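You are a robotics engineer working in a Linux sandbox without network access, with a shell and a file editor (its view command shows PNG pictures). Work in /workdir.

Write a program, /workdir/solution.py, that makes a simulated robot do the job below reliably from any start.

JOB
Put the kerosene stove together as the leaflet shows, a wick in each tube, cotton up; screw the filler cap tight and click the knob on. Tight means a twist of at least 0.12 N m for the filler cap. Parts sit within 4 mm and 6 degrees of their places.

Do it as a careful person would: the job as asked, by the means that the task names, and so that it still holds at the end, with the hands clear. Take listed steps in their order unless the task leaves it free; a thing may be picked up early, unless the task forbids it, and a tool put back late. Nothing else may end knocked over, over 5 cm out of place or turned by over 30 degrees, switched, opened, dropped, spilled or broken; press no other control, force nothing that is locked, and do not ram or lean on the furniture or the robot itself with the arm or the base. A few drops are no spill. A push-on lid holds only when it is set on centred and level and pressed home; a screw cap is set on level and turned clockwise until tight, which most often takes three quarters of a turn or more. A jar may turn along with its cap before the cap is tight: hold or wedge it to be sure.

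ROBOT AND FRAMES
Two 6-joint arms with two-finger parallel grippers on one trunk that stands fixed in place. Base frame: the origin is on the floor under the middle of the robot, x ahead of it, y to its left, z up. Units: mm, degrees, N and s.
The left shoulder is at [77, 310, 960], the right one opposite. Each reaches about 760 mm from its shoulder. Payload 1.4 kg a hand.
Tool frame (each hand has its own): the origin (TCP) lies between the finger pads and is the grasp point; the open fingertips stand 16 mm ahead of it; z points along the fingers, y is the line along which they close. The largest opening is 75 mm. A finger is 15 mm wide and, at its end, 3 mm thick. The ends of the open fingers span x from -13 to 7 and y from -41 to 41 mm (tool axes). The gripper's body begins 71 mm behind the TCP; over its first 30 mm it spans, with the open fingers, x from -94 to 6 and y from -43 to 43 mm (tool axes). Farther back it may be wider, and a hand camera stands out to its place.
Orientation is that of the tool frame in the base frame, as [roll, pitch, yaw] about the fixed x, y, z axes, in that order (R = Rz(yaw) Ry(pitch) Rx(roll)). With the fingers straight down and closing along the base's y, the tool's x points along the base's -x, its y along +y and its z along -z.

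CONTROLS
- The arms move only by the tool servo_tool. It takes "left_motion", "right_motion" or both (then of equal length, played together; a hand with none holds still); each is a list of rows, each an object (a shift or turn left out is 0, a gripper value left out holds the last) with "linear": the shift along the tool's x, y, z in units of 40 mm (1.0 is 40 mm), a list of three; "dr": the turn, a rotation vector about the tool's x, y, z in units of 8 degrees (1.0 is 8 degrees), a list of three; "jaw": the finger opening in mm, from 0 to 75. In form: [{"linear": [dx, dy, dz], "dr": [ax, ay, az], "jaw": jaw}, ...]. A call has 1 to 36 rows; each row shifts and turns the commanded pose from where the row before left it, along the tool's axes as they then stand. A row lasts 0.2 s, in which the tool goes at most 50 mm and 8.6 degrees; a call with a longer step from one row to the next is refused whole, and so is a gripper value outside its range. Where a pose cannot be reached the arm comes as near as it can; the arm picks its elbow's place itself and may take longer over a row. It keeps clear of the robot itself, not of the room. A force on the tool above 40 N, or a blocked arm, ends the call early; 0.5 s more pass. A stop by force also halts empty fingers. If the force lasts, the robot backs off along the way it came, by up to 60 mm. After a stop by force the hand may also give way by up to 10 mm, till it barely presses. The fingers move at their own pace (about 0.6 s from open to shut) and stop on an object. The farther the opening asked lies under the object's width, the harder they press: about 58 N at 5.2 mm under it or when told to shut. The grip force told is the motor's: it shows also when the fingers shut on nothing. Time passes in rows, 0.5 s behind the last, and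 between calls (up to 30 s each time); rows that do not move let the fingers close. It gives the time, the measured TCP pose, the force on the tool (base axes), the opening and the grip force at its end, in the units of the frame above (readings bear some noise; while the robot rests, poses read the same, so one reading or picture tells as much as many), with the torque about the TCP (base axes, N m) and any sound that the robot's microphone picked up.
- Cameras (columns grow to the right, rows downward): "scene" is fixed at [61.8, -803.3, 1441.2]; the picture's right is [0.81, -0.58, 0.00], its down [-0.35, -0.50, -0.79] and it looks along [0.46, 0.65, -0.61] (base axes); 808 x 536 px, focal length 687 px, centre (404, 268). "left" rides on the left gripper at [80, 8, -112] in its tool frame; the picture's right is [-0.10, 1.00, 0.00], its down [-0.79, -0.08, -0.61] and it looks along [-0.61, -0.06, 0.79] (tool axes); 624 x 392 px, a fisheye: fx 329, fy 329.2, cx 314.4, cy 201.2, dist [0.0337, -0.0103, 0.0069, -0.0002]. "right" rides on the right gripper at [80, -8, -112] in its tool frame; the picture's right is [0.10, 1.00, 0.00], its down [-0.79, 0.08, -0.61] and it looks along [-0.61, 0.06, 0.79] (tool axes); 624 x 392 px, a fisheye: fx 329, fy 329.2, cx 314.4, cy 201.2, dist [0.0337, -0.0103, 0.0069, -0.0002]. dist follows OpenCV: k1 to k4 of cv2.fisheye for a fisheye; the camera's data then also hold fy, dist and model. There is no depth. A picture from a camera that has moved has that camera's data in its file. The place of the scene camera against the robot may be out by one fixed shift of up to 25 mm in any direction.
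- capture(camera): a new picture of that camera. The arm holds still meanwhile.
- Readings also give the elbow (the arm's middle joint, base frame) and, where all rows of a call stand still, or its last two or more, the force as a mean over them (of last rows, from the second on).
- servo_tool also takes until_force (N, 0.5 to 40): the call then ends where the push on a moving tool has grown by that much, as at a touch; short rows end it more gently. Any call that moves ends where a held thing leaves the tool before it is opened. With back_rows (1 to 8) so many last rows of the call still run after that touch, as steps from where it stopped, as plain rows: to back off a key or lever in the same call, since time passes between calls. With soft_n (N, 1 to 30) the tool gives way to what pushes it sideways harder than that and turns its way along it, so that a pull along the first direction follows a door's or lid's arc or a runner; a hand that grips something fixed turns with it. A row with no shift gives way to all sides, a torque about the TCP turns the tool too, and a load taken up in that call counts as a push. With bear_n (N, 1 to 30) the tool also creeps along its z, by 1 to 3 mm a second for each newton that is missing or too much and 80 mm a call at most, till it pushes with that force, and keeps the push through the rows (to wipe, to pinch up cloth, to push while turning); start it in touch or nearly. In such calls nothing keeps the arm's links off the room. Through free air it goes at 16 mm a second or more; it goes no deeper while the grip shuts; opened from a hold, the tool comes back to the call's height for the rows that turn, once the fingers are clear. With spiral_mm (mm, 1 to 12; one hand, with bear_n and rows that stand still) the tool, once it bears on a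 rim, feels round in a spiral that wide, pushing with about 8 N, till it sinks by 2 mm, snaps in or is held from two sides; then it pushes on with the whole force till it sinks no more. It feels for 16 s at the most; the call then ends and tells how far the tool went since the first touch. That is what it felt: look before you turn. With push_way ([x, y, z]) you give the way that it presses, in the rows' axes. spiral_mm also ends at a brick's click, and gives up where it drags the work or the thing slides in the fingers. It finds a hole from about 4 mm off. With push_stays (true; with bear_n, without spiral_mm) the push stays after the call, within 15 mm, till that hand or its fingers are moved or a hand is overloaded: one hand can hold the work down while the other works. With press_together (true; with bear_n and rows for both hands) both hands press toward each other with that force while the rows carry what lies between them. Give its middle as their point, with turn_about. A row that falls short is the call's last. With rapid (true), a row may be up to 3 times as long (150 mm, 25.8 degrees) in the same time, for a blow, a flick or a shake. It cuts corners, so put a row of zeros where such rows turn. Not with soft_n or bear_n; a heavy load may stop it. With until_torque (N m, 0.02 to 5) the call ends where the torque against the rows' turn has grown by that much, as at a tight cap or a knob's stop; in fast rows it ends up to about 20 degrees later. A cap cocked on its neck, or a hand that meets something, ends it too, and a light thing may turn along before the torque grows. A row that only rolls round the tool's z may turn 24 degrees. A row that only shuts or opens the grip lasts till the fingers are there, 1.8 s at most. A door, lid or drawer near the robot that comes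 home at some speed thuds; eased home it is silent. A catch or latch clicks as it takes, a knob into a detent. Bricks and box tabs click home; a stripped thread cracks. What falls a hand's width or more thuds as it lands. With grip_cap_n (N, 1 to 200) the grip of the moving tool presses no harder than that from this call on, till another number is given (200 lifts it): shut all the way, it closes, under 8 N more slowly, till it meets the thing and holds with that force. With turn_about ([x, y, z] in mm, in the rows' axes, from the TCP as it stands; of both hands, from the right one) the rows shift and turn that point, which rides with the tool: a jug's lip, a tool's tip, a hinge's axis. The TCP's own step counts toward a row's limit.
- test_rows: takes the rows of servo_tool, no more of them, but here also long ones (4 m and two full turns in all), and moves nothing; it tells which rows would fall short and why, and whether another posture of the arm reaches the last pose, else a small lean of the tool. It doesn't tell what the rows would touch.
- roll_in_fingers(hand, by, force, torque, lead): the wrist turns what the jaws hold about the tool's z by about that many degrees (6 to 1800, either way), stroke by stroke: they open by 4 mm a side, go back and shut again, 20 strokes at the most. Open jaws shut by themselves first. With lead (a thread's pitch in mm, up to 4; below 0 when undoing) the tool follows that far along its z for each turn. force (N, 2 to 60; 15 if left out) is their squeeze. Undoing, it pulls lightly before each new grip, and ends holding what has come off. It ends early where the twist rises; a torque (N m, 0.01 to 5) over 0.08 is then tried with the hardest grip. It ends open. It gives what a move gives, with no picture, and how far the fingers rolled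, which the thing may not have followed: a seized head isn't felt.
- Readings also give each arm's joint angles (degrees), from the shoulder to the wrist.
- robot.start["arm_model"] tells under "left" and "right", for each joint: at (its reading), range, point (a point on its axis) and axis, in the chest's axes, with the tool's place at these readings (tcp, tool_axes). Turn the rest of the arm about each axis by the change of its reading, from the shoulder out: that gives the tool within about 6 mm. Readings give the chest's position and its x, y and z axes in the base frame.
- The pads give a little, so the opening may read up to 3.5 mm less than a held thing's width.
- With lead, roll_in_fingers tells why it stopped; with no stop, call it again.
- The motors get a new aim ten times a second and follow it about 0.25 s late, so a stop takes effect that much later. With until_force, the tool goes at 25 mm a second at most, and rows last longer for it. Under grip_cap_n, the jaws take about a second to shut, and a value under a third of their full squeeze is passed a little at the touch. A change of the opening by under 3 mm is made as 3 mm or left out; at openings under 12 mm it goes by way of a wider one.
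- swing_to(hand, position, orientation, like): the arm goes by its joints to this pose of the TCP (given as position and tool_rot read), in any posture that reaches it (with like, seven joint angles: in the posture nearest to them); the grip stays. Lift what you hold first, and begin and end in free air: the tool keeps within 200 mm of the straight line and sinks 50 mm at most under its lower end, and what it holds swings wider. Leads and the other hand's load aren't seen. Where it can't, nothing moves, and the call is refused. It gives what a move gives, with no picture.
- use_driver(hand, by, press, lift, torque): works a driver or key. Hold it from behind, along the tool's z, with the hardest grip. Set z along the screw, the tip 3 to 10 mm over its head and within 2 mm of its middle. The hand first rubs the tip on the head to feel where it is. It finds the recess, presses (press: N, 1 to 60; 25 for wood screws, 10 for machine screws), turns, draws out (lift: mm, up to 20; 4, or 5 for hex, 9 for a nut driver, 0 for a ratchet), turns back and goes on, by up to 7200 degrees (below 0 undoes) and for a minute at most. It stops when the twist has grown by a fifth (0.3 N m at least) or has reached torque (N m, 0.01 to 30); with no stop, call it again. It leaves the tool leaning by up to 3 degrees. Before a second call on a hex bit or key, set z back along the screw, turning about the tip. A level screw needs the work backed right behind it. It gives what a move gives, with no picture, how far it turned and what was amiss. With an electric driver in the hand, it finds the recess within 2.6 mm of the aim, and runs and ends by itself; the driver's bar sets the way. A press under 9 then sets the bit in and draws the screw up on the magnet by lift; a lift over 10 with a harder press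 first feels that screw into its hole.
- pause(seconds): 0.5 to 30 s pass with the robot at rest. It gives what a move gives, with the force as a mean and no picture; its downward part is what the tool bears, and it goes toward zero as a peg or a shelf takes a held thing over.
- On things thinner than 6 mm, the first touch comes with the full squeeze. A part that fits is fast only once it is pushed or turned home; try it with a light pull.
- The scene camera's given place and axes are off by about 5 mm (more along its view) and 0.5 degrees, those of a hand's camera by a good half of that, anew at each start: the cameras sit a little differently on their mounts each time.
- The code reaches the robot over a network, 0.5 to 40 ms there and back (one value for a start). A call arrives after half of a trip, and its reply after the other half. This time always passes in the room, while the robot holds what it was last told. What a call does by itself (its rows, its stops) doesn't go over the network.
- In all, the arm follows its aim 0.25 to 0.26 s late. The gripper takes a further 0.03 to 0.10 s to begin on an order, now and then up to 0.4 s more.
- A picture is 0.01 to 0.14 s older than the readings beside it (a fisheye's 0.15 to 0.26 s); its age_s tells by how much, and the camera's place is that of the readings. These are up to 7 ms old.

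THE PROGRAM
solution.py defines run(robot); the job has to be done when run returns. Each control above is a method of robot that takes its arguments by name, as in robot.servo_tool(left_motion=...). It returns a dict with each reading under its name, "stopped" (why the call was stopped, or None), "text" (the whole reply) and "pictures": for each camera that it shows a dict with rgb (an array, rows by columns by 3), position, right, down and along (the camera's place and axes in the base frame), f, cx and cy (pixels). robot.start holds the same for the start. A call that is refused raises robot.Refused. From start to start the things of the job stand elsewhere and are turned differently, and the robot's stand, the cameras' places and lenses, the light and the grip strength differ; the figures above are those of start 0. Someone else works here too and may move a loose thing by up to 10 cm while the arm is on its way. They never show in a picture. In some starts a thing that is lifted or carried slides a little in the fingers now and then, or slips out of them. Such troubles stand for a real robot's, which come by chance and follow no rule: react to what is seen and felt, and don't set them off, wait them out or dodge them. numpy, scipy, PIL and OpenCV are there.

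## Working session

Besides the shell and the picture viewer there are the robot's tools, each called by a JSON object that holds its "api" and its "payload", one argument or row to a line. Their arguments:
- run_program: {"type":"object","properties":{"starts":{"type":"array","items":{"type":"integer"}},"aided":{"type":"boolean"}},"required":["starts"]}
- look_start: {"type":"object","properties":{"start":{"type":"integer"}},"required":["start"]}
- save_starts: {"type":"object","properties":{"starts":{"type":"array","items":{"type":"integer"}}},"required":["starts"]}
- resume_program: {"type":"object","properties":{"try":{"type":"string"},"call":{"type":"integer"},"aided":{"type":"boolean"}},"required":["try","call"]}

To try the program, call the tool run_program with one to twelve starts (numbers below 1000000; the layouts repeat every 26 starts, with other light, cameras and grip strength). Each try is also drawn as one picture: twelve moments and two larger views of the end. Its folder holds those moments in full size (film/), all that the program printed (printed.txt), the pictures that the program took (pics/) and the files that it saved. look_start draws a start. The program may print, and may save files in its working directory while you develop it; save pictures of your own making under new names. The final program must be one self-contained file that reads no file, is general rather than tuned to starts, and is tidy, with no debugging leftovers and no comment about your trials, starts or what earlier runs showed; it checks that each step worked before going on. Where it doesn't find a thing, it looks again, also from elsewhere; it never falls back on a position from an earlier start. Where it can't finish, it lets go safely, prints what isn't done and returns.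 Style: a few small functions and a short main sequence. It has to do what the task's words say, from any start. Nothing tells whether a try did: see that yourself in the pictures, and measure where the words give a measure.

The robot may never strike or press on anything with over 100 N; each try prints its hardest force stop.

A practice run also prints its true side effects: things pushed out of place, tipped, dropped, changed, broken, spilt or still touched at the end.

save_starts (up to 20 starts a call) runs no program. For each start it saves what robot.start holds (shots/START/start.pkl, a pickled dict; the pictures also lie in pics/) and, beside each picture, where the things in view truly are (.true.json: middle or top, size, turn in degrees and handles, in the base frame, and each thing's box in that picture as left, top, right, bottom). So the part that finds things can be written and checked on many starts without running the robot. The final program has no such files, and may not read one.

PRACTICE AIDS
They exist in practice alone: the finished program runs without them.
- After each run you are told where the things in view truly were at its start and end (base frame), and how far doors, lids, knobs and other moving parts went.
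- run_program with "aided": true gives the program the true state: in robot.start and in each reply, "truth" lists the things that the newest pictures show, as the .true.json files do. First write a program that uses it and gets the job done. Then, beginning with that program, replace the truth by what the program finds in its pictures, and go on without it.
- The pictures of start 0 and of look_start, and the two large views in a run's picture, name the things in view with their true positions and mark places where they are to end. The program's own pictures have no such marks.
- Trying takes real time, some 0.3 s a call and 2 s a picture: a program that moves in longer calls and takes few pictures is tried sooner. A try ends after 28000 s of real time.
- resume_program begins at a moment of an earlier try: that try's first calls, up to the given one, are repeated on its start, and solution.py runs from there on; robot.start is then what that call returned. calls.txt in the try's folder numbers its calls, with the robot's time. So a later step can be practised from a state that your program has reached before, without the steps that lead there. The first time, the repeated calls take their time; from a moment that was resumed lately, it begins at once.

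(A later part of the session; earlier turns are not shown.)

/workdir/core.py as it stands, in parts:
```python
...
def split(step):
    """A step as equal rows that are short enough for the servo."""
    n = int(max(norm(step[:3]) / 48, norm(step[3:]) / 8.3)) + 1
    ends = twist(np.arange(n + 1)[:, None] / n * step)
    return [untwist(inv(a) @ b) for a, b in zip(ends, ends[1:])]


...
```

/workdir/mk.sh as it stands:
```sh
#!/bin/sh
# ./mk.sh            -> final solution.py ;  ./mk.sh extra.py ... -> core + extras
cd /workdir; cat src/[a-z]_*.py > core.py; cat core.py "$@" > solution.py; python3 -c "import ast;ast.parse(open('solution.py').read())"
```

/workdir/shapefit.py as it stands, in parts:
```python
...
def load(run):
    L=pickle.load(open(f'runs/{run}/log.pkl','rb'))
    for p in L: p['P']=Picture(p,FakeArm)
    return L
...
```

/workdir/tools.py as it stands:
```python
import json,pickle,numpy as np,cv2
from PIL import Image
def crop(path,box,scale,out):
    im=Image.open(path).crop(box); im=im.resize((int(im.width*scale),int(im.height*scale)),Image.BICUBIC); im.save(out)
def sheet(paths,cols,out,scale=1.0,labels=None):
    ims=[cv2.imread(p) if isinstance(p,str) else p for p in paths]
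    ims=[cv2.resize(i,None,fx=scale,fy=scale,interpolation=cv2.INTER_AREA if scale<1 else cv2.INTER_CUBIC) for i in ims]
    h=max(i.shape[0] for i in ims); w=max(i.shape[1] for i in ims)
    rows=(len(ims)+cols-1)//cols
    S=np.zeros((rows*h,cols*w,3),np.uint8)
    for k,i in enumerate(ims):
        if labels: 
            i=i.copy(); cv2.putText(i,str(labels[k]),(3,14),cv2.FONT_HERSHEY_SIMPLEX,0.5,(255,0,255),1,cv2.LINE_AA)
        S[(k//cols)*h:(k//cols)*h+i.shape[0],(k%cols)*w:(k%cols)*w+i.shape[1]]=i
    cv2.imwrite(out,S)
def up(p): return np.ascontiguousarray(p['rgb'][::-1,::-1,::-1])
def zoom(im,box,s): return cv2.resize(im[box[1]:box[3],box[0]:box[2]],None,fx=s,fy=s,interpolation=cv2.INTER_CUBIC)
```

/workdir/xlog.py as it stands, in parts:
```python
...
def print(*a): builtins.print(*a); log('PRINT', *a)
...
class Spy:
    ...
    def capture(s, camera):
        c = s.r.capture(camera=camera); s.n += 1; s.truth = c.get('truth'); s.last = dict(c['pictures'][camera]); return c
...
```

{"api": "run_program", "payload": {
  "starts": [1000,1001,1002,1003,1004,1005,1006,1007]
}}

```text
start 1000: the program ran to its end; ended at 2076 s after 754 calls; force stops 0; side effects: none; picture: runs/045_start1000/film.png
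truly, at the start (base frame, mm): stove wick middle [275.0, 355.0, 778.0], turned -90.0 degrees; stove wick middle [275.0, 317.0, 778.0], turned -90.0 degrees; stove wick middle [275.0, 279.0, 778.0], turned -90.0 degrees; stove wick middle [275.0, 241.0, 778.0], turned -90.0 degrees; stove wick middle [275.0, 203.0, 778.0], turned -90.0 degrees; stove wick middle [275.0, 165.0, 778.0], turned -90.0 degrees; stove wick middle [275.0, 127.0, 778.0], turned -90.0 degrees; stove wick middle [275.0, 89.0, 778.0], turned -90.0 degrees; inner burner sleeve middle [322.0, -363.0, 796.0], turned -33.0 degrees; outer burner sleeve middle [250.0, -223.0, 800.0], turned -30.0 degrees; heat shield middle [435.0, -203.0, 808.0], turned 93.0 degrees; flame spreader middle [224.0, 32.0, 766.0], turned -88.0 degrees; pan support middle [422.0, 369.0, 765.0], turned -168.0 degrees; filler cap middle [205.0, 114.0, 755.0], turned 96.0 degrees; lever knob middle [237.0, -102.0, 763.0], turned -68.0 degrees; stove tank middle [433.0, 20.0, 855.0], turned -90.0 degrees
truly, at the end (base frame, mm): stove wick middle [419.0, -16.0, 853.0], turned 26.0 degrees; inner burner sleeve middle [435.0, 21.0, 871.0], turned -23.0 degrees; outer burner sleeve middle [435.0, 19.0, 875.0], turned 11.0 degrees; heat shield middle [435.0, 19.0, 883.0], turned 155.0 degrees; flame spreader middle [435.0, 22.0, 921.0], turned 23.0 degrees; pan support middle [434.0, 20.0, 960.0], turned 150.0 degrees; filler cap middle [345.0, 49.0, 845.0], turned -34.0 degrees; lever knob middle [326.0, -35.0, 832.0], turned 110.0 degrees

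start 1001: the program ran to its end; ended at 2070 s after 788 calls; force stops 0; side effects: none; picture: runs/045_start1001/film.png
truly, at the start (base frame, mm): stove wick middle [325.0, 305.0, 778.0], turned -90.0 degrees; stove wick middle [325.0, 267.0, 778.0], turned -90.0 degrees; stove wick middle [325.0, 229.0, 778.0], turned -90.0 degrees; stove wick middle [325.0, 191.0, 778.0], turned -90.0 degrees; stove wick middle [325.0, 153.0, 778.0], turned -90.0 degrees; stove wick middle [325.0, 115.0, 778.0], turned -90.0 degrees; stove wick middle [325.0, 77.0, 778.0], turned -90.0 degrees; stove wick middle [325.0, 39.0, 778.0], turned -90.0 degrees; inner burner sleeve middle [523.0, -437.0, 796.0], turned -38.0 degrees; outer burner sleeve middle [355.0, -315.0, 800.0], turned -90.0 degrees; heat shield middle [548.0, -258.0, 808.0], turned 84.0 degrees; flame spreader middle [301.0, -195.0, 766.0], turned -163.0 degrees; pan support middle [509.0, 241.0, 765.0], turned -178.0 degrees; filler cap middle [259.0, -7.0, 755.0], turned 31.0 degrees; lever knob middle [397.0, -449.0, 763.0], turned 63.0 degrees; stove tank middle [483.0, -30.0, 855.0], turned -90.0 degrees
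truly, at the end (base frame, mm): stove wick middle [469.0, -67.0, 853.0], turned 168.0 degrees; stove wick middle [522.0, -14.0, 853.0], turned -160.0 degrees; inner burner sleeve middle [484.0, -29.0, 871.0], turned 12.0 degrees; outer burner sleeve middle [485.0, -29.0, 875.0], turned -10.0 degrees; heat shield middle [485.0, -29.0, 883.0], turned 114.0 degrees; flame spreader middle [485.0, -29.0, 921.0], turned 167.0 degrees; pan support middle [484.0, -29.0, 960.0], turned 150.0 degrees; filler cap middle [395.0, 0.0, 845.0], turned -175.0 degrees; lever knob middle [376.0, -84.0, 832.0], turned 147.0 degrees

start 1002: the program ran to its end; ended at 2113 s after 779 calls; force stops 0; side effects: none; picture: runs/045_start1002/film.png
truly, at the start (base frame, mm): stove wick middle [275.0, 255.0, 778.0], turned -90.0 degrees; stove wick middle [275.0, 217.0, 778.0], turned -90.0 degrees; stove wick middle [275.0, 179.0, 778.0], turned -90.0 degrees; stove wick middle [275.0, 141.0, 778.0], turned -90.0 degrees; stove wick middle [275.0, 103.0, 778.0], turned -90.0 degrees; stove wick middle [275.0, 65.0, 778.0], turned -90.0 degrees; stove wick middle [275.0, 27.0, 778.0], turned -90.0 degrees; stove wick middle [275.0, -11.0, 778.0], turned -90.0 degrees; inner burner sleeve middle [354.0, -477.0, 796.0], turned -163.0 degrees; outer burner sleeve middle [340.0, -358.0, 800.0], turned -175.0 degrees; heat shield middle [506.0, -406.0, 808.0], turned 123.0 degrees; flame spreader middle [320.0, -245.0, 766.0], turned -90.0 degrees; pan support middle [471.0, 163.0, 765.0], turned -177.0 degrees; filler cap middle [205.0, -349.0, 749.0], turned -37.0 degrees; lever knob middle [242.0, -204.0, 763.0], turned -163.0 degrees; stove tank middle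 [433.0, -80.0, 855.0], turned -90.0 degrees
truly, at the end (base frame, mm): stove wick middle [419.0, -116.0, 853.0], turned -139.0 degrees; stove wick middle [472.0, -64.0, 853.0], turned -172.0 degrees; inner burner sleeve middle [435.0, -79.0, 871.0], turned -93.0 degrees; outer burner sleeve middle [434.0, -78.0, 875.0], turned -86.0 degrees; heat shield middle [436.0, -78.0, 883.0], turned -176.0 degrees; flame spreader middle [434.0, -79.0, 921.0], turned -97.0 degrees; pan support middle [435.0, -78.0, 960.0], turned 150.0 degrees; filler cap middle [346.0, -50.0, 845.0], turned -66.0 degrees; lever knob middle [326.0, -134.0, 832.0], turned -122.0 degrees; enamel tumbler middle [495.0, 635.0, 778.0], turned -90.0 degrees
the outer sleeve is not where it was; trying again
the right arm was stopped: stopped in row 9 (right hand): the held thing left the tool; the commanded pose is now the measured one; trying again

start 1003: the program ran to its end; ended at 1997 s after 755 calls; force stops 0; side effects: none; picture: runs/045_start1003/film.png
truly, at the start (base frame, mm): stove wick middle [325.0, 205.0, 778.0], turned -90.0 degrees; stove wick middle [325.0, 167.0, 778.0], turned -90.0 degrees; stove wick middle [325.0, 129.0, 778.0], turned -90.0 degrees; stove wick middle [325.0, 91.0, 778.0], turned -90.0 degrees; stove wick middle [325.0, 53.0, 778.0], turned -90.0 degrees; stove wick middle [325.0, 15.0, 778.0], turned -90.0 degrees; stove wick middle [325.0, -23.0, 778.0], turned -90.0 degrees; stove wick middle [325.0, -61.0, 778.0], turned -90.0 degrees; inner burner sleeve middle [428.0, -540.0, 796.0], turned 99.0 degrees; outer burner sleeve middle [377.0, -365.0, 800.0], turned -94.0 degrees; heat shield middle [515.0, -350.0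, 808.0], turned -90.0 degrees; flame spreader middle [302.0, -225.0, 766.0], turned 10.0 degrees; pan support middle [541.0, 196.0, 765.0], turned 89.0 degrees; filler cap middle [399.0, 33.0, 761.0], turned -161.0 degrees; lever knob middle [246.0, -322.0, 751.0], turned 121.0 degrees; cream work board middle [440.0, -130.0, 753.0], turned -90.0 degrees
truly, at the end (base frame, mm): inner burner sleeve middle [485.0, -129.0, 871.0], turned 158.0 degrees; outer burner sleeve middle [484.0, -130.0, 875.0], turned -13.0 degrees; heat shield middle [485.0, -129.0, 883.0], turned -38.0 degrees; flame spreader middle [486.0, -129.0, 921.0], turned -19.0 degrees; pan support middle [484.0, -129.0, 960.0], turned 30.0 degrees; filler cap middle [396.0, -100.0, 845.0], turned 139.0 degrees; lever knob middle [376.0, -185.0, 832.0], turned -143.0 degrees

start 1004: the program ran to its end; ended at 2075 s after 792 calls; force stops 0; side effects: none; picture: runs/045_start1004/film.png
truly, at the start (base frame, mm): stove wick middle [325.0, 305.0, 778.0], turned -90.0 degrees; stove wick middle [325.0, 267.0, 778.0], turned -90.0 degrees; stove wick middle [325.0, 229.0, 778.0], turned -90.0 degrees; stove wick middle [325.0, 191.0, 778.0], turned -90.0 degrees; stove wick middle [325.0, 153.0, 778.0], turned -90.0 degrees; stove wick middle [325.0, 115.0, 778.0], turned -90.0 degrees; stove wick middle [325.0, 77.0, 778.0], turned -90.0 degrees; stove wick middle [325.0, 39.0, 778.0], turned -90.0 degrees; inner burner sleeve middle [485.0, -446.0, 796.0], turned -155.0 degrees; outer burner sleeve middle [323.0, -320.0, 800.0], turned 72.0 degrees; heat shield middle [621.0, -280.0, 807.0], turned -143.0 degrees; flame spreader middle [370.0, -195.0,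 766.0], turned -90.0 degrees; pan support middle [492.0, 250.0, 765.0], turned -93.0 degrees; filler cap middle [257.0, 118.0, 755.0], turned -155.0 degrees; lever knob middle [320.0, -16.0, 763.0], turned 44.0 degrees; cream work board middle [440.0, -30.0, 753.0], turned -90.0 degrees
truly, at the end (base frame, mm): stove wick middle [451.0, -70.0, 853.0], turned -79.0 degrees; stove wick middle [481.0, -64.0, 853.0], turned -102.0 degrees; stove wick middle [464.0, 8.0, 853.0], turned -27.0 degrees; stove wick middle [491.0, -8.0, 853.0], turned -30.0 degrees; inner burner sleeve middle [460.0, -31.0, 871.0], turned -93.0 degrees; outer burner sleeve middle [458.0, -30.0, 875.0], turned 172.0 degrees; heat shield middle [458.0, -30.0, 883.0], turned -110.0 degrees; flame spreader middle [516.0, 117.0, 766.0], turned -93.0 degrees; pan support middle [458.0, -31.0, 960.0], turned -78.0 degrees; filler cap middle [365.0, -22.0, 845.0], turned 124.0 degrees; lever knob middle [364.0, -108.0, 832.0], turned 150.0 degrees
the outer sleeve cannot be lined up; trying again

start 1005: the program ran to its end; ended at 2523 s after 968 calls; force stops 0; side effects: none; picture: runs/045_start1005/film.png
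truly, at the start (base frame, mm): stove wick middle [375.0, 355.0, 778.0], turned -90.0 degrees; stove wick middle [375.0, 317.0, 778.0], turned -90.0 degrees; stove wick middle [375.0, 279.0, 778.0], turned -90.0 degrees; stove wick middle [375.0, 241.0, 778.0], turned -90.0 degrees; stove wick middle [375.0, 203.0, 778.0], turned -90.0 degrees; stove wick middle [375.0, 165.0, 778.0], turned -90.0 degrees; stove wick middle [375.0, 127.0, 778.0], turned -90.0 degrees; stove wick middle [375.0, 89.0, 778.0], turned -90.0 degrees; inner burner sleeve middle [548.0, -351.0, 796.0], turned 60.0 degrees; outer burner sleeve middle [365.0, -283.0, 800.0], turned 126.0 degrees; heat shield middle [656.0, -196.0, 808.0], turned -97.0 degrees; flame spreader middle [420.0, -145.0, 766.0], turned -90.0 degrees; pan support middle [523.0, 293.0, 765.0], turned -100.0 degrees; filler cap middle [302.0, 123.0, 749.0], turned -144.0 degrees; lever knob middle [323.0, -91.0, 763.0], turned 85.0 degrees; cream work board middle [490.0, 20.0, 753.0], turned -90.0 degrees
truly, at the end (base frame, mm): stove wick middle [519.0, -16.0, 853.0], turned 162.0 degrees; inner burner sleeve middle [537.0, 22.0, 871.0], turned 67.0 degrees; outer burner sleeve middle [534.0, 19.0, 875.0], turned -136.0 degrees; heat shield middle [533.0, 20.0, 883.0], turned -55.0 degrees; flame spreader middle [538.0, 21.0, 921.0], turned -68.0 degrees; pan support middle [533.0, 21.0, 960.0], turned -90.0 degrees; filler cap middle [445.0, 49.0, 845.0], turned 105.0 degrees; lever knob middle [426.0, -35.0, 832.0], turned 107.0 degrees
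the right arm was stopped: stopped in row 9 (right hand): the held thing left the tool; the commanded pose is now the measured one; trying again
the outer sleeve sits badly in the hand; trying again
the outer sleeve sits badly in the hand; trying again

start 1006: the program ran to its end; ended at 2034 s after 776 calls; force stops 0; side effects: none; picture: runs/045_start1006/film.png
truly, at the start (base frame, mm): stove wick middle [425.0, 255.0, 778.0], turned -90.0 degrees; stove wick middle [425.0, 217.0, 778.0], turned -90.0 degrees; stove wick middle [425.0, 179.0, 778.0], turned -90.0 degrees; stove wick middle [425.0, 141.0, 778.0], turned -90.0 degrees; stove wick middle [425.0, 103.0, 778.0], turned -90.0 degrees; stove wick middle [425.0, 65.0, 778.0], turned -90.0 degrees; stove wick middle [425.0, 27.0, 778.0], turned -90.0 degrees; stove wick middle [425.0, -11.0, 778.0], turned -90.0 degrees; inner burner sleeve middle [504.0, -490.0, 796.0], turned 109.0 degrees; outer burner sleeve middle [391.0, -401.0, 800.0], turned -7.0 degrees; heat shield middle [672.0, -406.0, 808.0], turned 23.0 degrees; flame spreader middle [470.0, -245.0, 766.0], turned -90.0 degrees; pan support middle [609.0, 202.0, 765.0], turned -17.0 degrees; filler cap middle [354.0, -311.0, 749.0], turned 7.0 degrees; lever knob middle [431.0, -155.0, 763.0], turned 163.0 degrees; cream work board middle [540.0, -80.0, 753.0], turned -90.0 degrees
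truly, at the end (base frame, mm): inner burner sleeve middle [586.0, -80.0, 871.0], turned 147.0 degrees; outer burner sleeve middle [584.0, -80.0, 875.0], turned 88.0 degrees; heat shield middle [586.0, -80.0, 883.0], turned 61.0 degrees; flame spreader middle [586.0, -80.0, 921.0], turned -60.0 degrees; pan support middle [585.0, -79.0, 960.0], turned -90.0 degrees; filler cap middle [496.0, -50.0, 845.0], turned 36.0 degrees; lever knob middle [476.0, -134.0, 832.0], turned -148.0 degrees

start 1007: the program ran to its end; ended at 2052 s after 754 calls; force stops 0; side effects: none; picture: runs/045_start1007/film.png
truly, at the start (base frame, mm): stove wick middle [275.0, 255.0, 778.0], turned -90.0 degrees; stove wick middle [275.0, 217.0, 778.0], turned -90.0 degrees; stove wick middle [275.0, 179.0, 778.0], turned -90.0 degrees; stove wick middle [275.0, 141.0, 778.0], turned -90.0 degrees; stove wick middle [275.0, 103.0, 778.0], turned -90.0 degrees; stove wick middle [275.0, 65.0, 778.0], turned -90.0 degrees; stove wick middle [275.0, 27.0, 778.0], turned -90.0 degrees; stove wick middle [275.0, -11.0, 778.0], turned -90.0 degrees; inner burner sleeve middle [470.0, -450.0, 796.0], turned 115.0 degrees; outer burner sleeve middle [259.0, -317.0, 800.0], turned 152.0 degrees; heat shield middle [544.0, -304.0, 808.0], turned 84.0 degrees; flame spreader middle [291.0, -471.0, 766.0], turned 16.0 degrees; pan support middle [430.0, 229.0, 765.0], turned -4.0 degrees; filler cap middle [410.0, -293.0, 761.0], turned 140.0 degrees; lever knob middle [231.0, -49.0, 763.0], turned -96.0 degrees; stove tank middle [433.0, -80.0, 855.0], turned -90.0 degrees
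truly, at the end (base frame, mm): stove wick middle [419.0, -116.0, 853.0], turned -129.0 degrees; stove wick middle [471.0, -65.0, 853.0], turned -170.0 degrees; inner burner sleeve middle [435.0, -80.0, 871.0], turned 175.0 degrees; outer burner sleeve middle [434.0, -79.0, 875.0], turned -117.0 degrees; heat shield middle [435.0, -79.0, 883.0], turned 120.0 degrees; flame spreader middle [434.0, -80.0, 921.0], turned 95.0 degrees; pan support middle [434.0, -80.0, 960.0], turned 29.0 degrees; filler cap middle [346.0, -50.0, 845.0], turned 50.0 degrees; lever knob middle [326.0, -134.0, 832.0], turned 155.0 degrees
```

```bash
cd /workdir; ls runs/045_start1004 runs/045_start1004/film; cat runs/045_start1004/printed.txt; ls runs/045_start1004/pics | grep png | tail -70 | tr '\n' ' '; tail -190 runs/045_start1004/calls.txt | cut -c1-110 | head -5
```

```text
runs/045_start1004:
calls.txt
film
film.png
pics
printed.txt
solution.py

runs/045_start1004/film:
00_0s.png
01_85s.png
02_142s.png
03_243s.png
04_349s.png
05_490s.png
06_677s.png
07_953s.png
08_1244s.png
09_1557s.png
10_1823s.png
11_2075s.png
the outer sleeve cannot be lined up; trying again
639_right.png 642_right.png 644_right.png 646_right.png 651_right.png 655_left.png 656_right.png 659_left.png 660_right.png 667_left.png 668_right.png 673_left.png 674_right.png 679_left.png 680_right.png 685_left.png 686_right.png 694_right.png 701_right.png 704_right.png 712_right.png 715_right.png 719_right.png 722_right.png 726_left.png 727_right.png 733_left.png 734_right.png 737_left.png 738_right.png 742_left.png 743_right.png 748_left.png 749_right.png 751_left.png 752_right.png 755_left.png 756_right.png 760_left.png 761_right.png 764_right.png 768_right.png 772_right.png 776_right.png 779_left.png 780_right.png 787_left.png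 788_right.png 791_left.png 792_right.png 794_left.png 795_right.png 797_left.png 798_right.png 802_left.png 803_right.png 807_left.png 810_left.png 813_left.png 817_left.png 821_right.png 822_left.png 829_right.png 830_left.png 835_right.png 836_left.png 838_right.png 839_left.png 843_right.png 844_left.png 603 1620.6 s capture
604 1623.2 s servo_tool
605 1626.4 s servo_tool
606 1626.5 s capture
607 1627.5 s capture
```

View /workdir/runs/045_start1004/film.png

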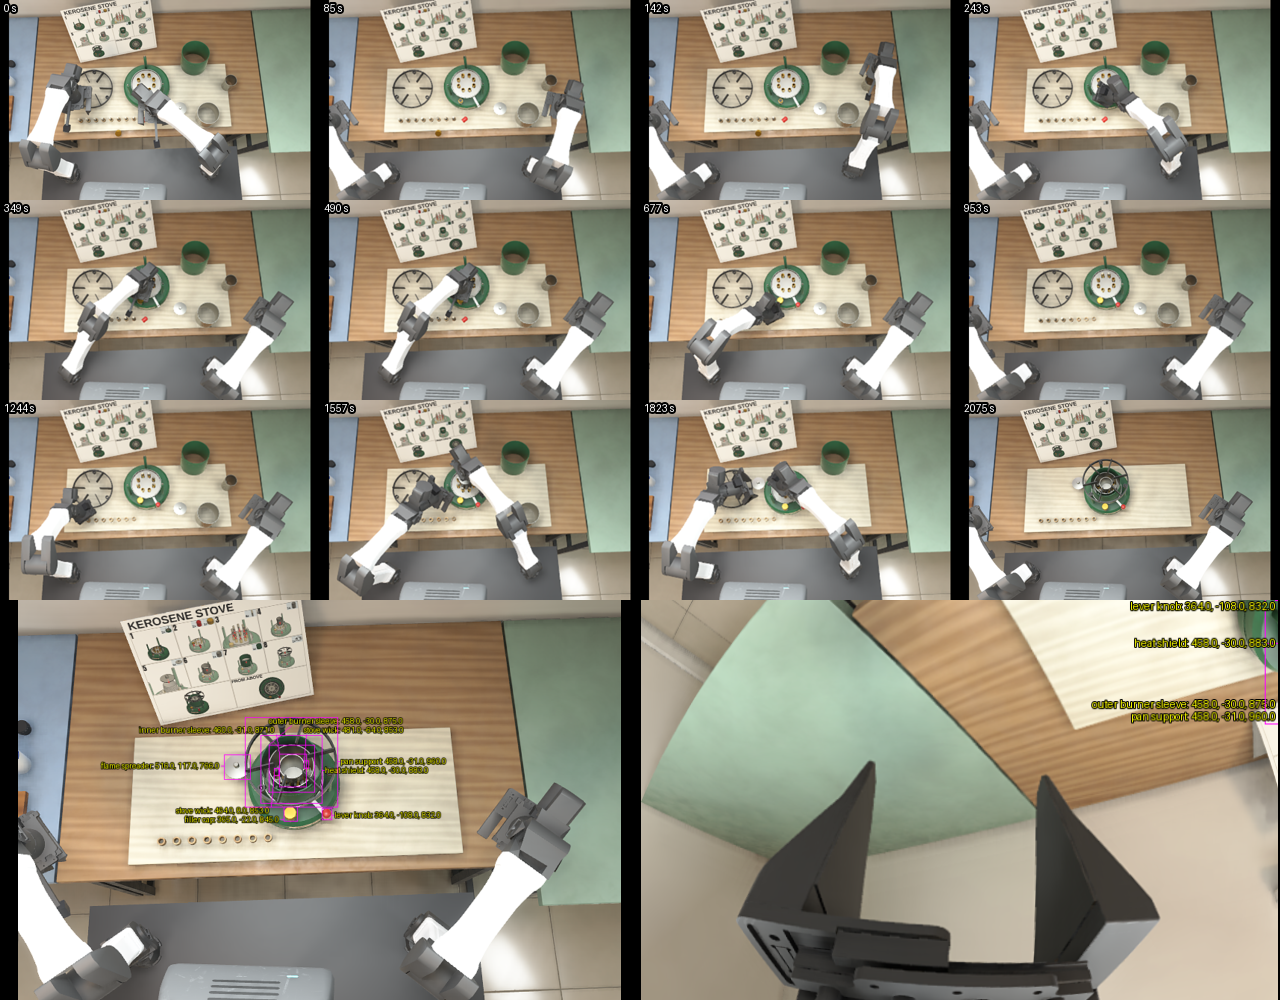

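```bash
cd /workdir; cat > pw.py <<'E'
"""pw.py run n1 n2 ...: sheet of raw hand pictures by file number (upright)"""
import sys, glob, cv2
from tools import sheet
fs = [glob.glob(f'runs/{sys.argv[1]}/pics/{int(n):03d}_*t.png')[0] for n in sys.argv[2:]]
sheet([cv2.imread(f)[::-1, ::-1].copy() for f in fs], 3 if len(fs) > 4 else 2, 'v/a.png', .8, labels=[f.split('/')[-1][:-4] for f in fs])
E
python3 pw.py 045_start1004 651 655 656 659 660 667 668 673 674 679 680 685
```

```text
(no output)
```

View /workdir/v/a.png

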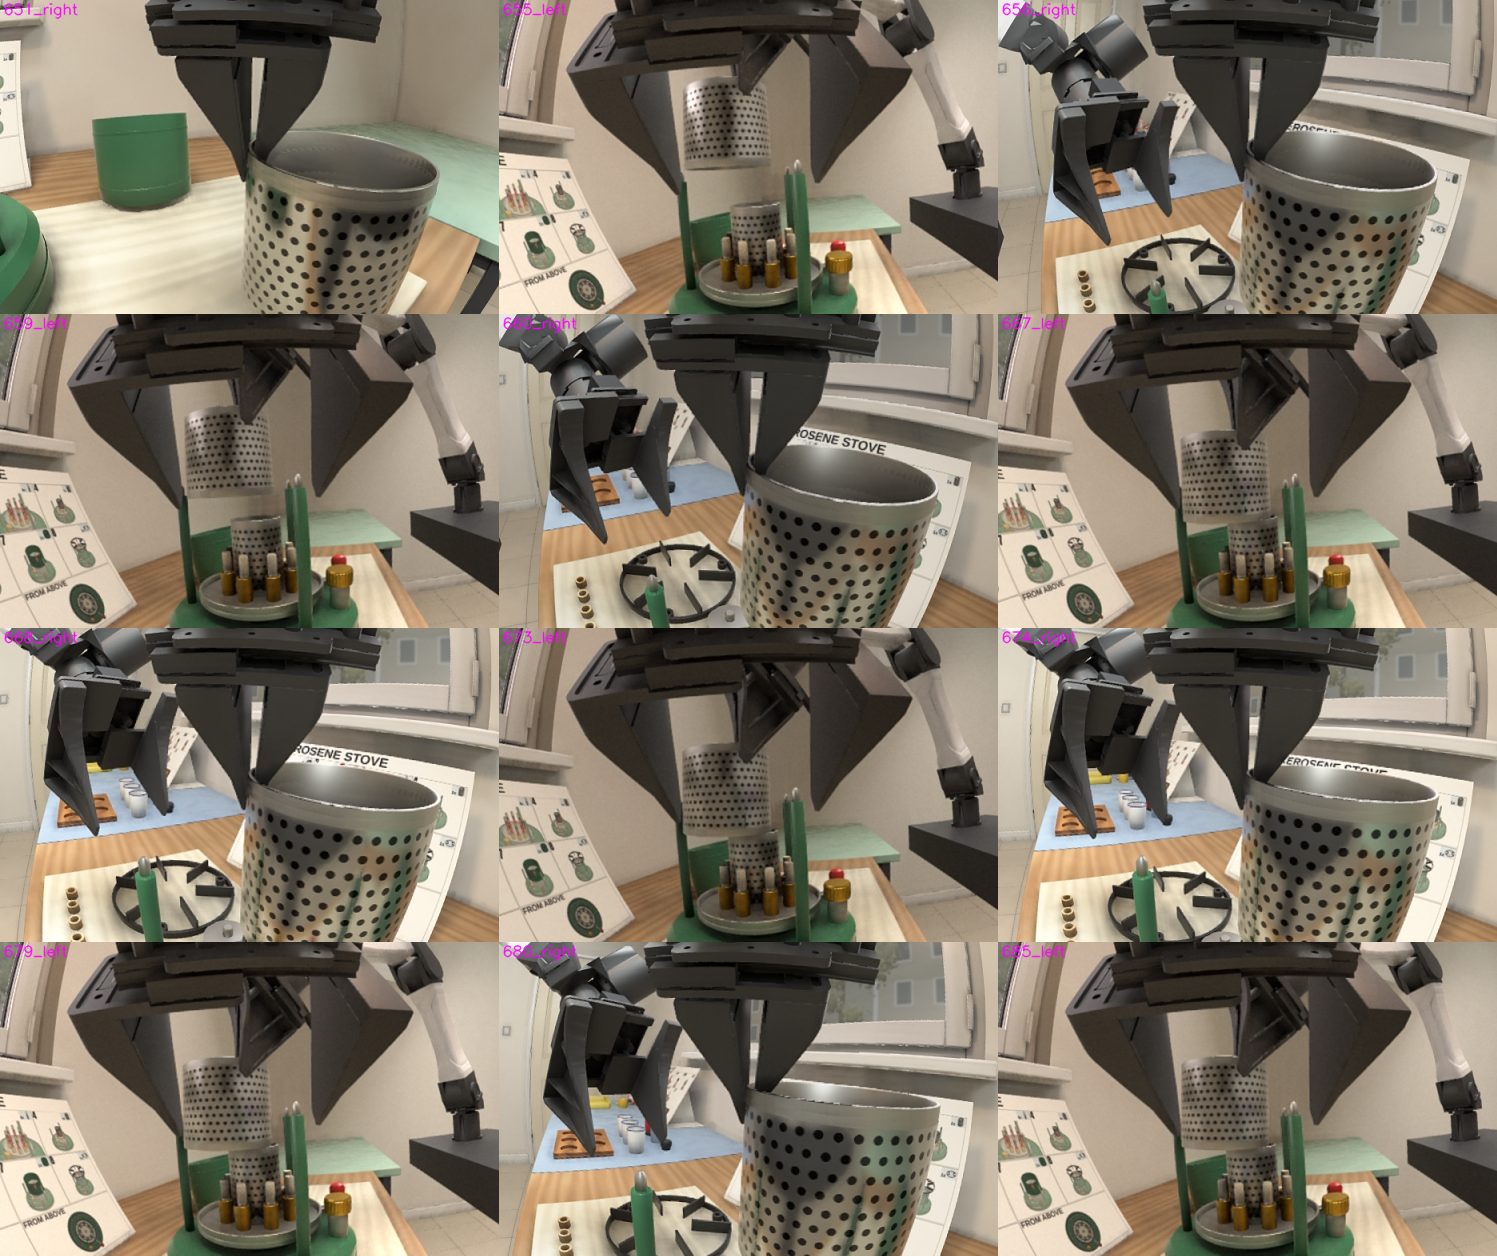

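```bash
cd /workdir; ls runs/045_start1004/pics | grep png | awk -F_ '$1>560 && $1<652' | tr '\n' ' '; sed -n '555,625p' runs/045_start1004/calls.txt | awk '{printf "%s %s %s; ", $1,$2,substr($4,1,3)}'
```

```text
563_right.png 565_right.png 569_right.png 572_right.png 576_left.png 577_right.png 583_left.png 584_right.png 589_left.png 590_right.png 592_left.png 593_right.png 598_left.png 599_right.png 602_right.png 607_right.png 611_right.png 614_right.png 617_left.png 618_right.png 621_left.png 622_right.png 624_left.png 625_right.png 630_left.png 631_right.png 633_left.png 634_right.png 638_left.png 639_right.png 642_right.png 644_right.png 646_right.png 651_right.png 555 1507.8 cap; 556 1510.6 ser; 557 1513.7 ser; 558 1516.9 ser; 559 1516.9 cap; 560 1520.2 ser; 561 1522.2 ser; 562 1522.2 cap; 563 1531.5 ser; 564 1536.9 ser; 565 1536.9 cap; 566 1537.9 cap; 567 1541.5 ser; 568 1544.6 ser; 569 1544.6 cap; 570 1545.5 cap; 571 1550.0 ser; 572 1550.0 cap; 573 1550.8 cap; 574 1554.2 ser; 575 1557.4 ser; 576 1560.5 ser; 577 1560.6 cap; 578 1561.4 cap; 579 1566.7 ser; 580 1566.7 cap; 581 1567.6 cap; 582 1571.1 ser; 583 1573.0 ser; 584 1574.9 ser; 585 1575.0 cap; 586 1575.8 cap; 587 1583.2 ser; 588 1589.0 ser; 589 1589.0 cap; 590 1591.5 ser; 591 1591.5 cap; 592 1593.8 ser; 593 1593.9 cap; 594 1596.0 ser; 595 1599.2 ser; 596 1601.1 ser; 597 1603.1 ser; 598 1603.1 cap; 599 1612.0 ser; 600 1613.2 ser; 601 1619.4 ser; 602 1619.4 cap; 603 1620.6 cap; 604 1623.2 ser; 605 1626.4 ser; 606 1626.5 cap; 607 1627.5 cap; 608 1631.2 ser; 609 1634.4 ser; 610 1637.5 ser; 611 1640.7 ser; 612 1643.8 ser; 613 1643.8 cap; 614 1644.8 cap; 615 1649.6 ser; 616 1652.8 ser; 617 1655.9 ser; 618 1659.0 ser; 619 1659.0 cap; 620 1660.2 cap; 621 1664.9 ser; 622 1668.0 ser; 623 1671.2 ser; 624 1674.3 ser; 625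 1674.3 cap; 
```

```bash
cd /workdir; python3 pw.py 045_start1004 598 599 611 614 617 618 621 624 630 633 634 638
```

```text
(no output)
```

View /workdir/v/a.png

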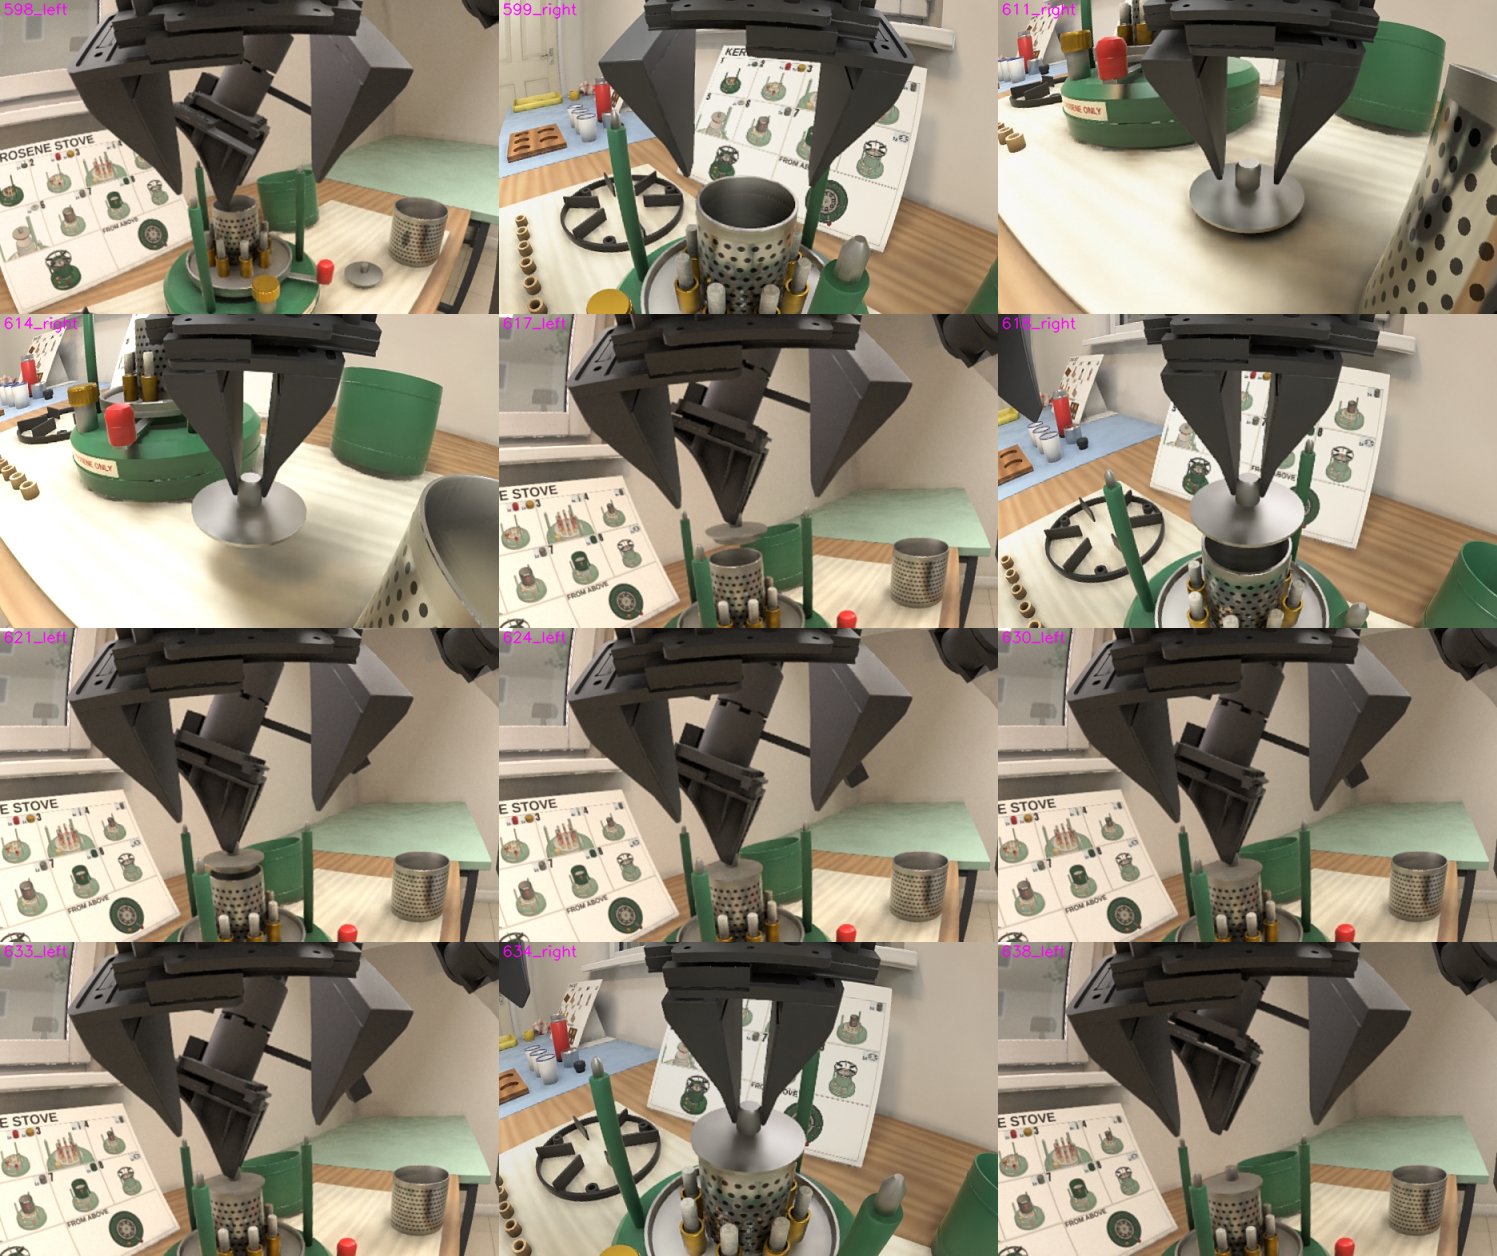

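```bash
cd /workdir; python3 pw.py 045_start1004 639 642 644 646 651 656; sed -n '585,605p' runs/045_start1004/calls.txt; python3 - <<'E'
import json,glob
for n in (639,642,644,646,651,655,656,660,668):
    f=glob.glob(f'/workdir/runs/045_start1004/pics/{n}_*.json')[0]; d=json.load(open(f)); print(n,[round(x) for x in d['position']],[round(x,2) for x in d['along']])
E
```

```text
585 1575.0 s capture
586 1575.8 s capture
587 1583.2 s servo_tool
588 1589.0 s servo_tool
589 1589.0 s capture
590 1591.5 s servo_tool
591 1591.5 s capture
592 1593.8 s servo_tool
593 1593.9 s capture
594 1596.0 s servo_tool
595 1599.2 s servo_tool
596 1601.1 s servo_tool
597 1603.1 s servo_tool
598 1603.1 s capture
599 1612.0 s servo_tool
600 1613.2 s servo_tool
601 1619.4 s servo_tool
602 1619.4 s capture
603 1620.6 s capture
604 1623.2 s servo_tool
605 1626.4 s servo_tool
639 [400, -105, 1048] [0.69, 0.49, -0.54]
642 [253, -206, 926] [0.75, -0.56, -0.35]
644 [252, -208, 899] [0.75, -0.55, -0.36]
646 [250, -207, 886] [0.75, -0.55, -0.36]
651 [253, -207, 926] [0.75, -0.55, -0.35]
655 [364, 270, 948] [0.29, -0.95, 0.14]
656 [385, -111, 1094] [0.53, 0.76, -0.36]
660 [383, -111, 1078] [0.53, 0.76, -0.37]
668 [382, -111, 1039] [0.55, 0.77, -0.31]
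```

View /workdir/v/a.png

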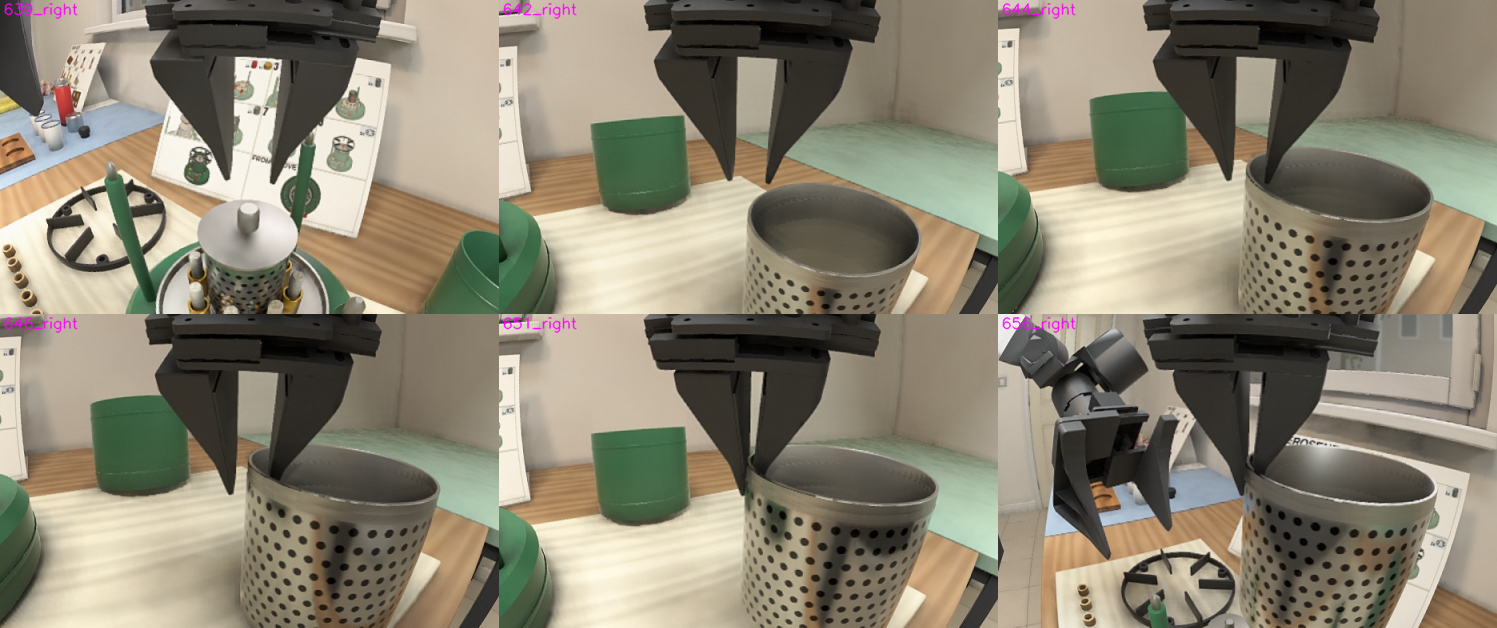

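```bash
cd /workdir; cat > solution.py <<'E'
def run(robot):
    s = robot.start
    print({k: v for k, v in s.items() if k.endswith(('position', 'tool_rot', 'angles', 'force'))}, s.get('text', '')[-300:])
    c = robot.capture(camera='scene')
    print([(t['name'][:12], t['centre'], t['yaw'], t['tilt']) for t in c['truth'] if 'wick' not in t['name']])
E
```

```text
(no output)
```

{"api": "resume_program", "payload": {
  "try": "045_start1004",
  "call": 600,
  "aided": true
}}

```text
start 1004: the program ran to its end; ended at 1613 s after 1 calls; force stops 0; side effects: stove outer is still touched; picture: runs/046_start1004/film.png
truly, at the start (base frame, mm): stove wick middle [325.0, 305.0, 778.0], turned -90.0 degrees; stove wick middle [325.0, 267.0, 778.0], turned -90.0 degrees; stove wick middle [325.0, 229.0, 778.0], turned -90.0 degrees; stove wick middle [325.0, 191.0, 778.0], turned -90.0 degrees; stove wick middle [325.0, 153.0, 778.0], turned -90.0 degrees; stove wick middle [325.0, 115.0, 778.0], turned -90.0 degrees; stove wick middle [325.0, 77.0, 778.0], turned -90.0 degrees; stove wick middle [325.0, 39.0, 778.0], turned -90.0 degrees; inner burner sleeve middle [485.0, -446.0, 796.0], turned -155.0 degrees; outer burner sleeve middle [323.0, -320.0, 800.0], turned 72.0 degrees; heat shield middle [621.0, -280.0, 807.0], turned -143.0 degrees; flame spreader middle [370.0, -195.0, 766.0], turned -90.0 degrees; pan support middle [492.0, 250.0, 765.0], turned -93.0 degrees; filler cap middle [257.0, 118.0, 755.0], turned -155.0 degrees; lever knob middle [320.0, -16.0, 763.0], turned 44.0 degrees; cream work board middle [440.0, -30.0, 753.0], turned -90.0 degrees
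truly, at the end (base frame, mm): stove wick middle [425.0, -55.0, 853.0], turned -53.0 degrees; stove wick middle [418.0, -24.0, 853.0], turned -77.0 degrees; stove wick middle [450.0, -71.0, 853.0], turned -79.0 degrees; stove wick middle [434.0, 2.0, 853.0], turned -30.0 degrees; stove wick middle [480.0, -64.0, 853.0], turned -102.0 degrees; stove wick middle [464.0, 8.0, 853.0], turned -27.0 degrees; stove wick middle [497.0, -37.0, 853.0], turned -141.0 degrees; stove wick middle [490.0, -8.0, 853.0], turned -30.0 degrees; inner burner sleeve middle [459.0, -32.0, 871.0], turned -92.0 degrees; outer burner sleeve middle [487.0, -26.0, 1008.0], turned 162.0 degrees; heat shield middle [622.0, -280.0, 807.0], turned -143.0 degrees; flame spreader middle [516.0, 117.0, 766.0], turned -93.0 degrees; pan support middle [492.0, 250.0, 765.0], turned -93.0 degrees; filler cap middle [364.0, -22.0, 845.0], turned 124.0 degrees; lever knob middle [364.0, -109.0, 832.0], turned 150.0 degrees; stove tank middle [456.0, -31.0, 855.0], turned -77.0 degrees
{'left_position': [234.1, 421.8, 1076.3], 'left_tool_rot': [180.0, 18.2, -144.6], 'left_force': [0.0, -0.7, -0.4], 'left_mean force': [0.03, -0.21, -0.54], 'left_finger_force': 0.0, 'left_joint angles': [-35.0, -15.5, 0.0, 94.9, 82.4, 90.1, 0.4], 'right_position': [457.1, -7.5, 1039.3], 'right_tool_rot': [179.7, 30.9, -128.7], 'right_force': [-1.9, -1.7, -1.8], 'right_mean force': [-1.15, -0.1, -1.48], 'right_finger_force': 54.3, 'right_joint angles': [34.7, 36.8, 0.0, 44.2, 69.2, 81.3, -14.3], 'chest position': [0.2, -0.1, 960.1]} _width: 2.8
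right_finger_force: 54.3
right_joint angles: [34.7, 36.8, 0.0, 44.2, 69.2, 81.3, -14.3]
right_elbow: [207.1, -197.9, 1170.9]
right joints allow a turn about the tool's z of: [130.0, -100.0]
chest position: [0.2, -0.1, 960.1]
chest axes: [[1.0, 0.0, 0.0], [0.0, 1.0, 0.0], [0.0, 0.0, 1.0]]
[('inner burner', [459.0, -32.0, 871.0], -92.0, 0), ('outer burner', [487.0, -26.0, 1008.0], 162.0, 1), ('heat shield', [622.0, -280.0, 807.0], -143.0, 10), ('flame spread', [516.0, 117.0, 766.0], -93.0, 0), ('pan support', [492.0, 250.0, 765.0], -93.0, 0), ('filler cap', [364.0, -22.0, 845.0], 124.0, 0), ('lever knob', [364.0, -109.0, 832.0], 150.0, 0), ('stove tank', [456.0, -31.0, 855.0], -77.0, 0)]
```

```bash
cd /workdir; ./mk.sh
```

```text
(no output)
```

```bash
cd /workdir; cat t54.py; python3 t54.py runs/032* runs/035* runs/036* runs/038* runs/039* runs/040* runs/041* runs/044* 2>&1 | grep -v 'lever knob' | cut -c1-150
```

```text
"""when did loose things move while not held?  t54.py run..."""
from rp import *
for run in sys.argv[1:]:
    run = run.replace('runs/', ''); L = logs(run); S = origin_of(run); last = {}
    for n in sorted(L):
        for t in L[n]['truth'] or ():
            if 'wick' in t['name'] or 'board' in t['name']: continue
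            c = np.array(t['centre']) - S; key = t['name']
            if key in last and norm(c - last[key][1]) > 2.5 and abs(c[2] - last[key][1][2]) < 4 and (c[2] < 60 or 'tank' in key):
                known = [v for k, v in L[n]['things'].items() if k.split()[-1] in key and k.split()[0] in key]
                print(run[-3:], key, f'p{last[key][0]}->p{n}', last[key][1], '->', c, 'tool', L[n]['tool'][:3, 3].round(), 'jaw', L[n]['jaw'])
            last[key] = n, c
112 inner burner sleeve p175->p176 [-100. -412.   44.] -> [ -84. -360.   44.] tool [-101. -411.  122.] jaw 74.8
116 outer burner sleeve p51->p52 [-185. -243.   48.] -> [-183. -251.   48.] tool [-192. -131.   28.] jaw 36.5
116 pan support p262->p263 [ -6. 348.  13.] -> [ 12. 265.  13.] tool [-58. 336.  63.] jaw 19.2
120 pan support p278->p279 [  7. 280.  13.] -> [-27. 327.  13.] tool [-36. 308.  66.] jaw 19.4
Traceback (most recent call last):
  File "/workdir/t54.py", line 4, in <module>
    run = run.replace('runs/', ''); L = logs(run); S = origin_of(run); last = {}
                                        ~~~~^^^^^
  File "/workdir/rp.py", line 11, in logs
    if run not in _L: _L[run] = {d['n']: d for d in pickle.load(open(f'runs/{run}/log.pkl', 'rb'))}
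                                                                ~~~~^^^^^^^^^^^^^^^^^^^^^^^^^^^^^
FileNotFoundError: [Errno 2] No such file or directory: 'runs/035_start105/log.pkl'
```

```bash
cd /workdir; ls runs/046_start1004 runs/046_start1004/film; cat runs/046_start1004/calls.txt | tail -5
```

```text
runs/046_start1004:
calls.txt
film
film.png
pics
printed.txt
solution.py

runs/046_start1004/film:
00_0s.png
01_85s.png
02_142s.png
03_190s.png
04_277s.png
05_392s.png
06_547s.png
07_764s.png
08_1061s.png
09_1244s.png
10_1477s.png
11_1613s.png
597 1603.1 s servo_tool
598 1603.1 s capture
599 1612.0 s servo_tool
600 1613.2 s servo_tool
601 1613.2 s capture
```

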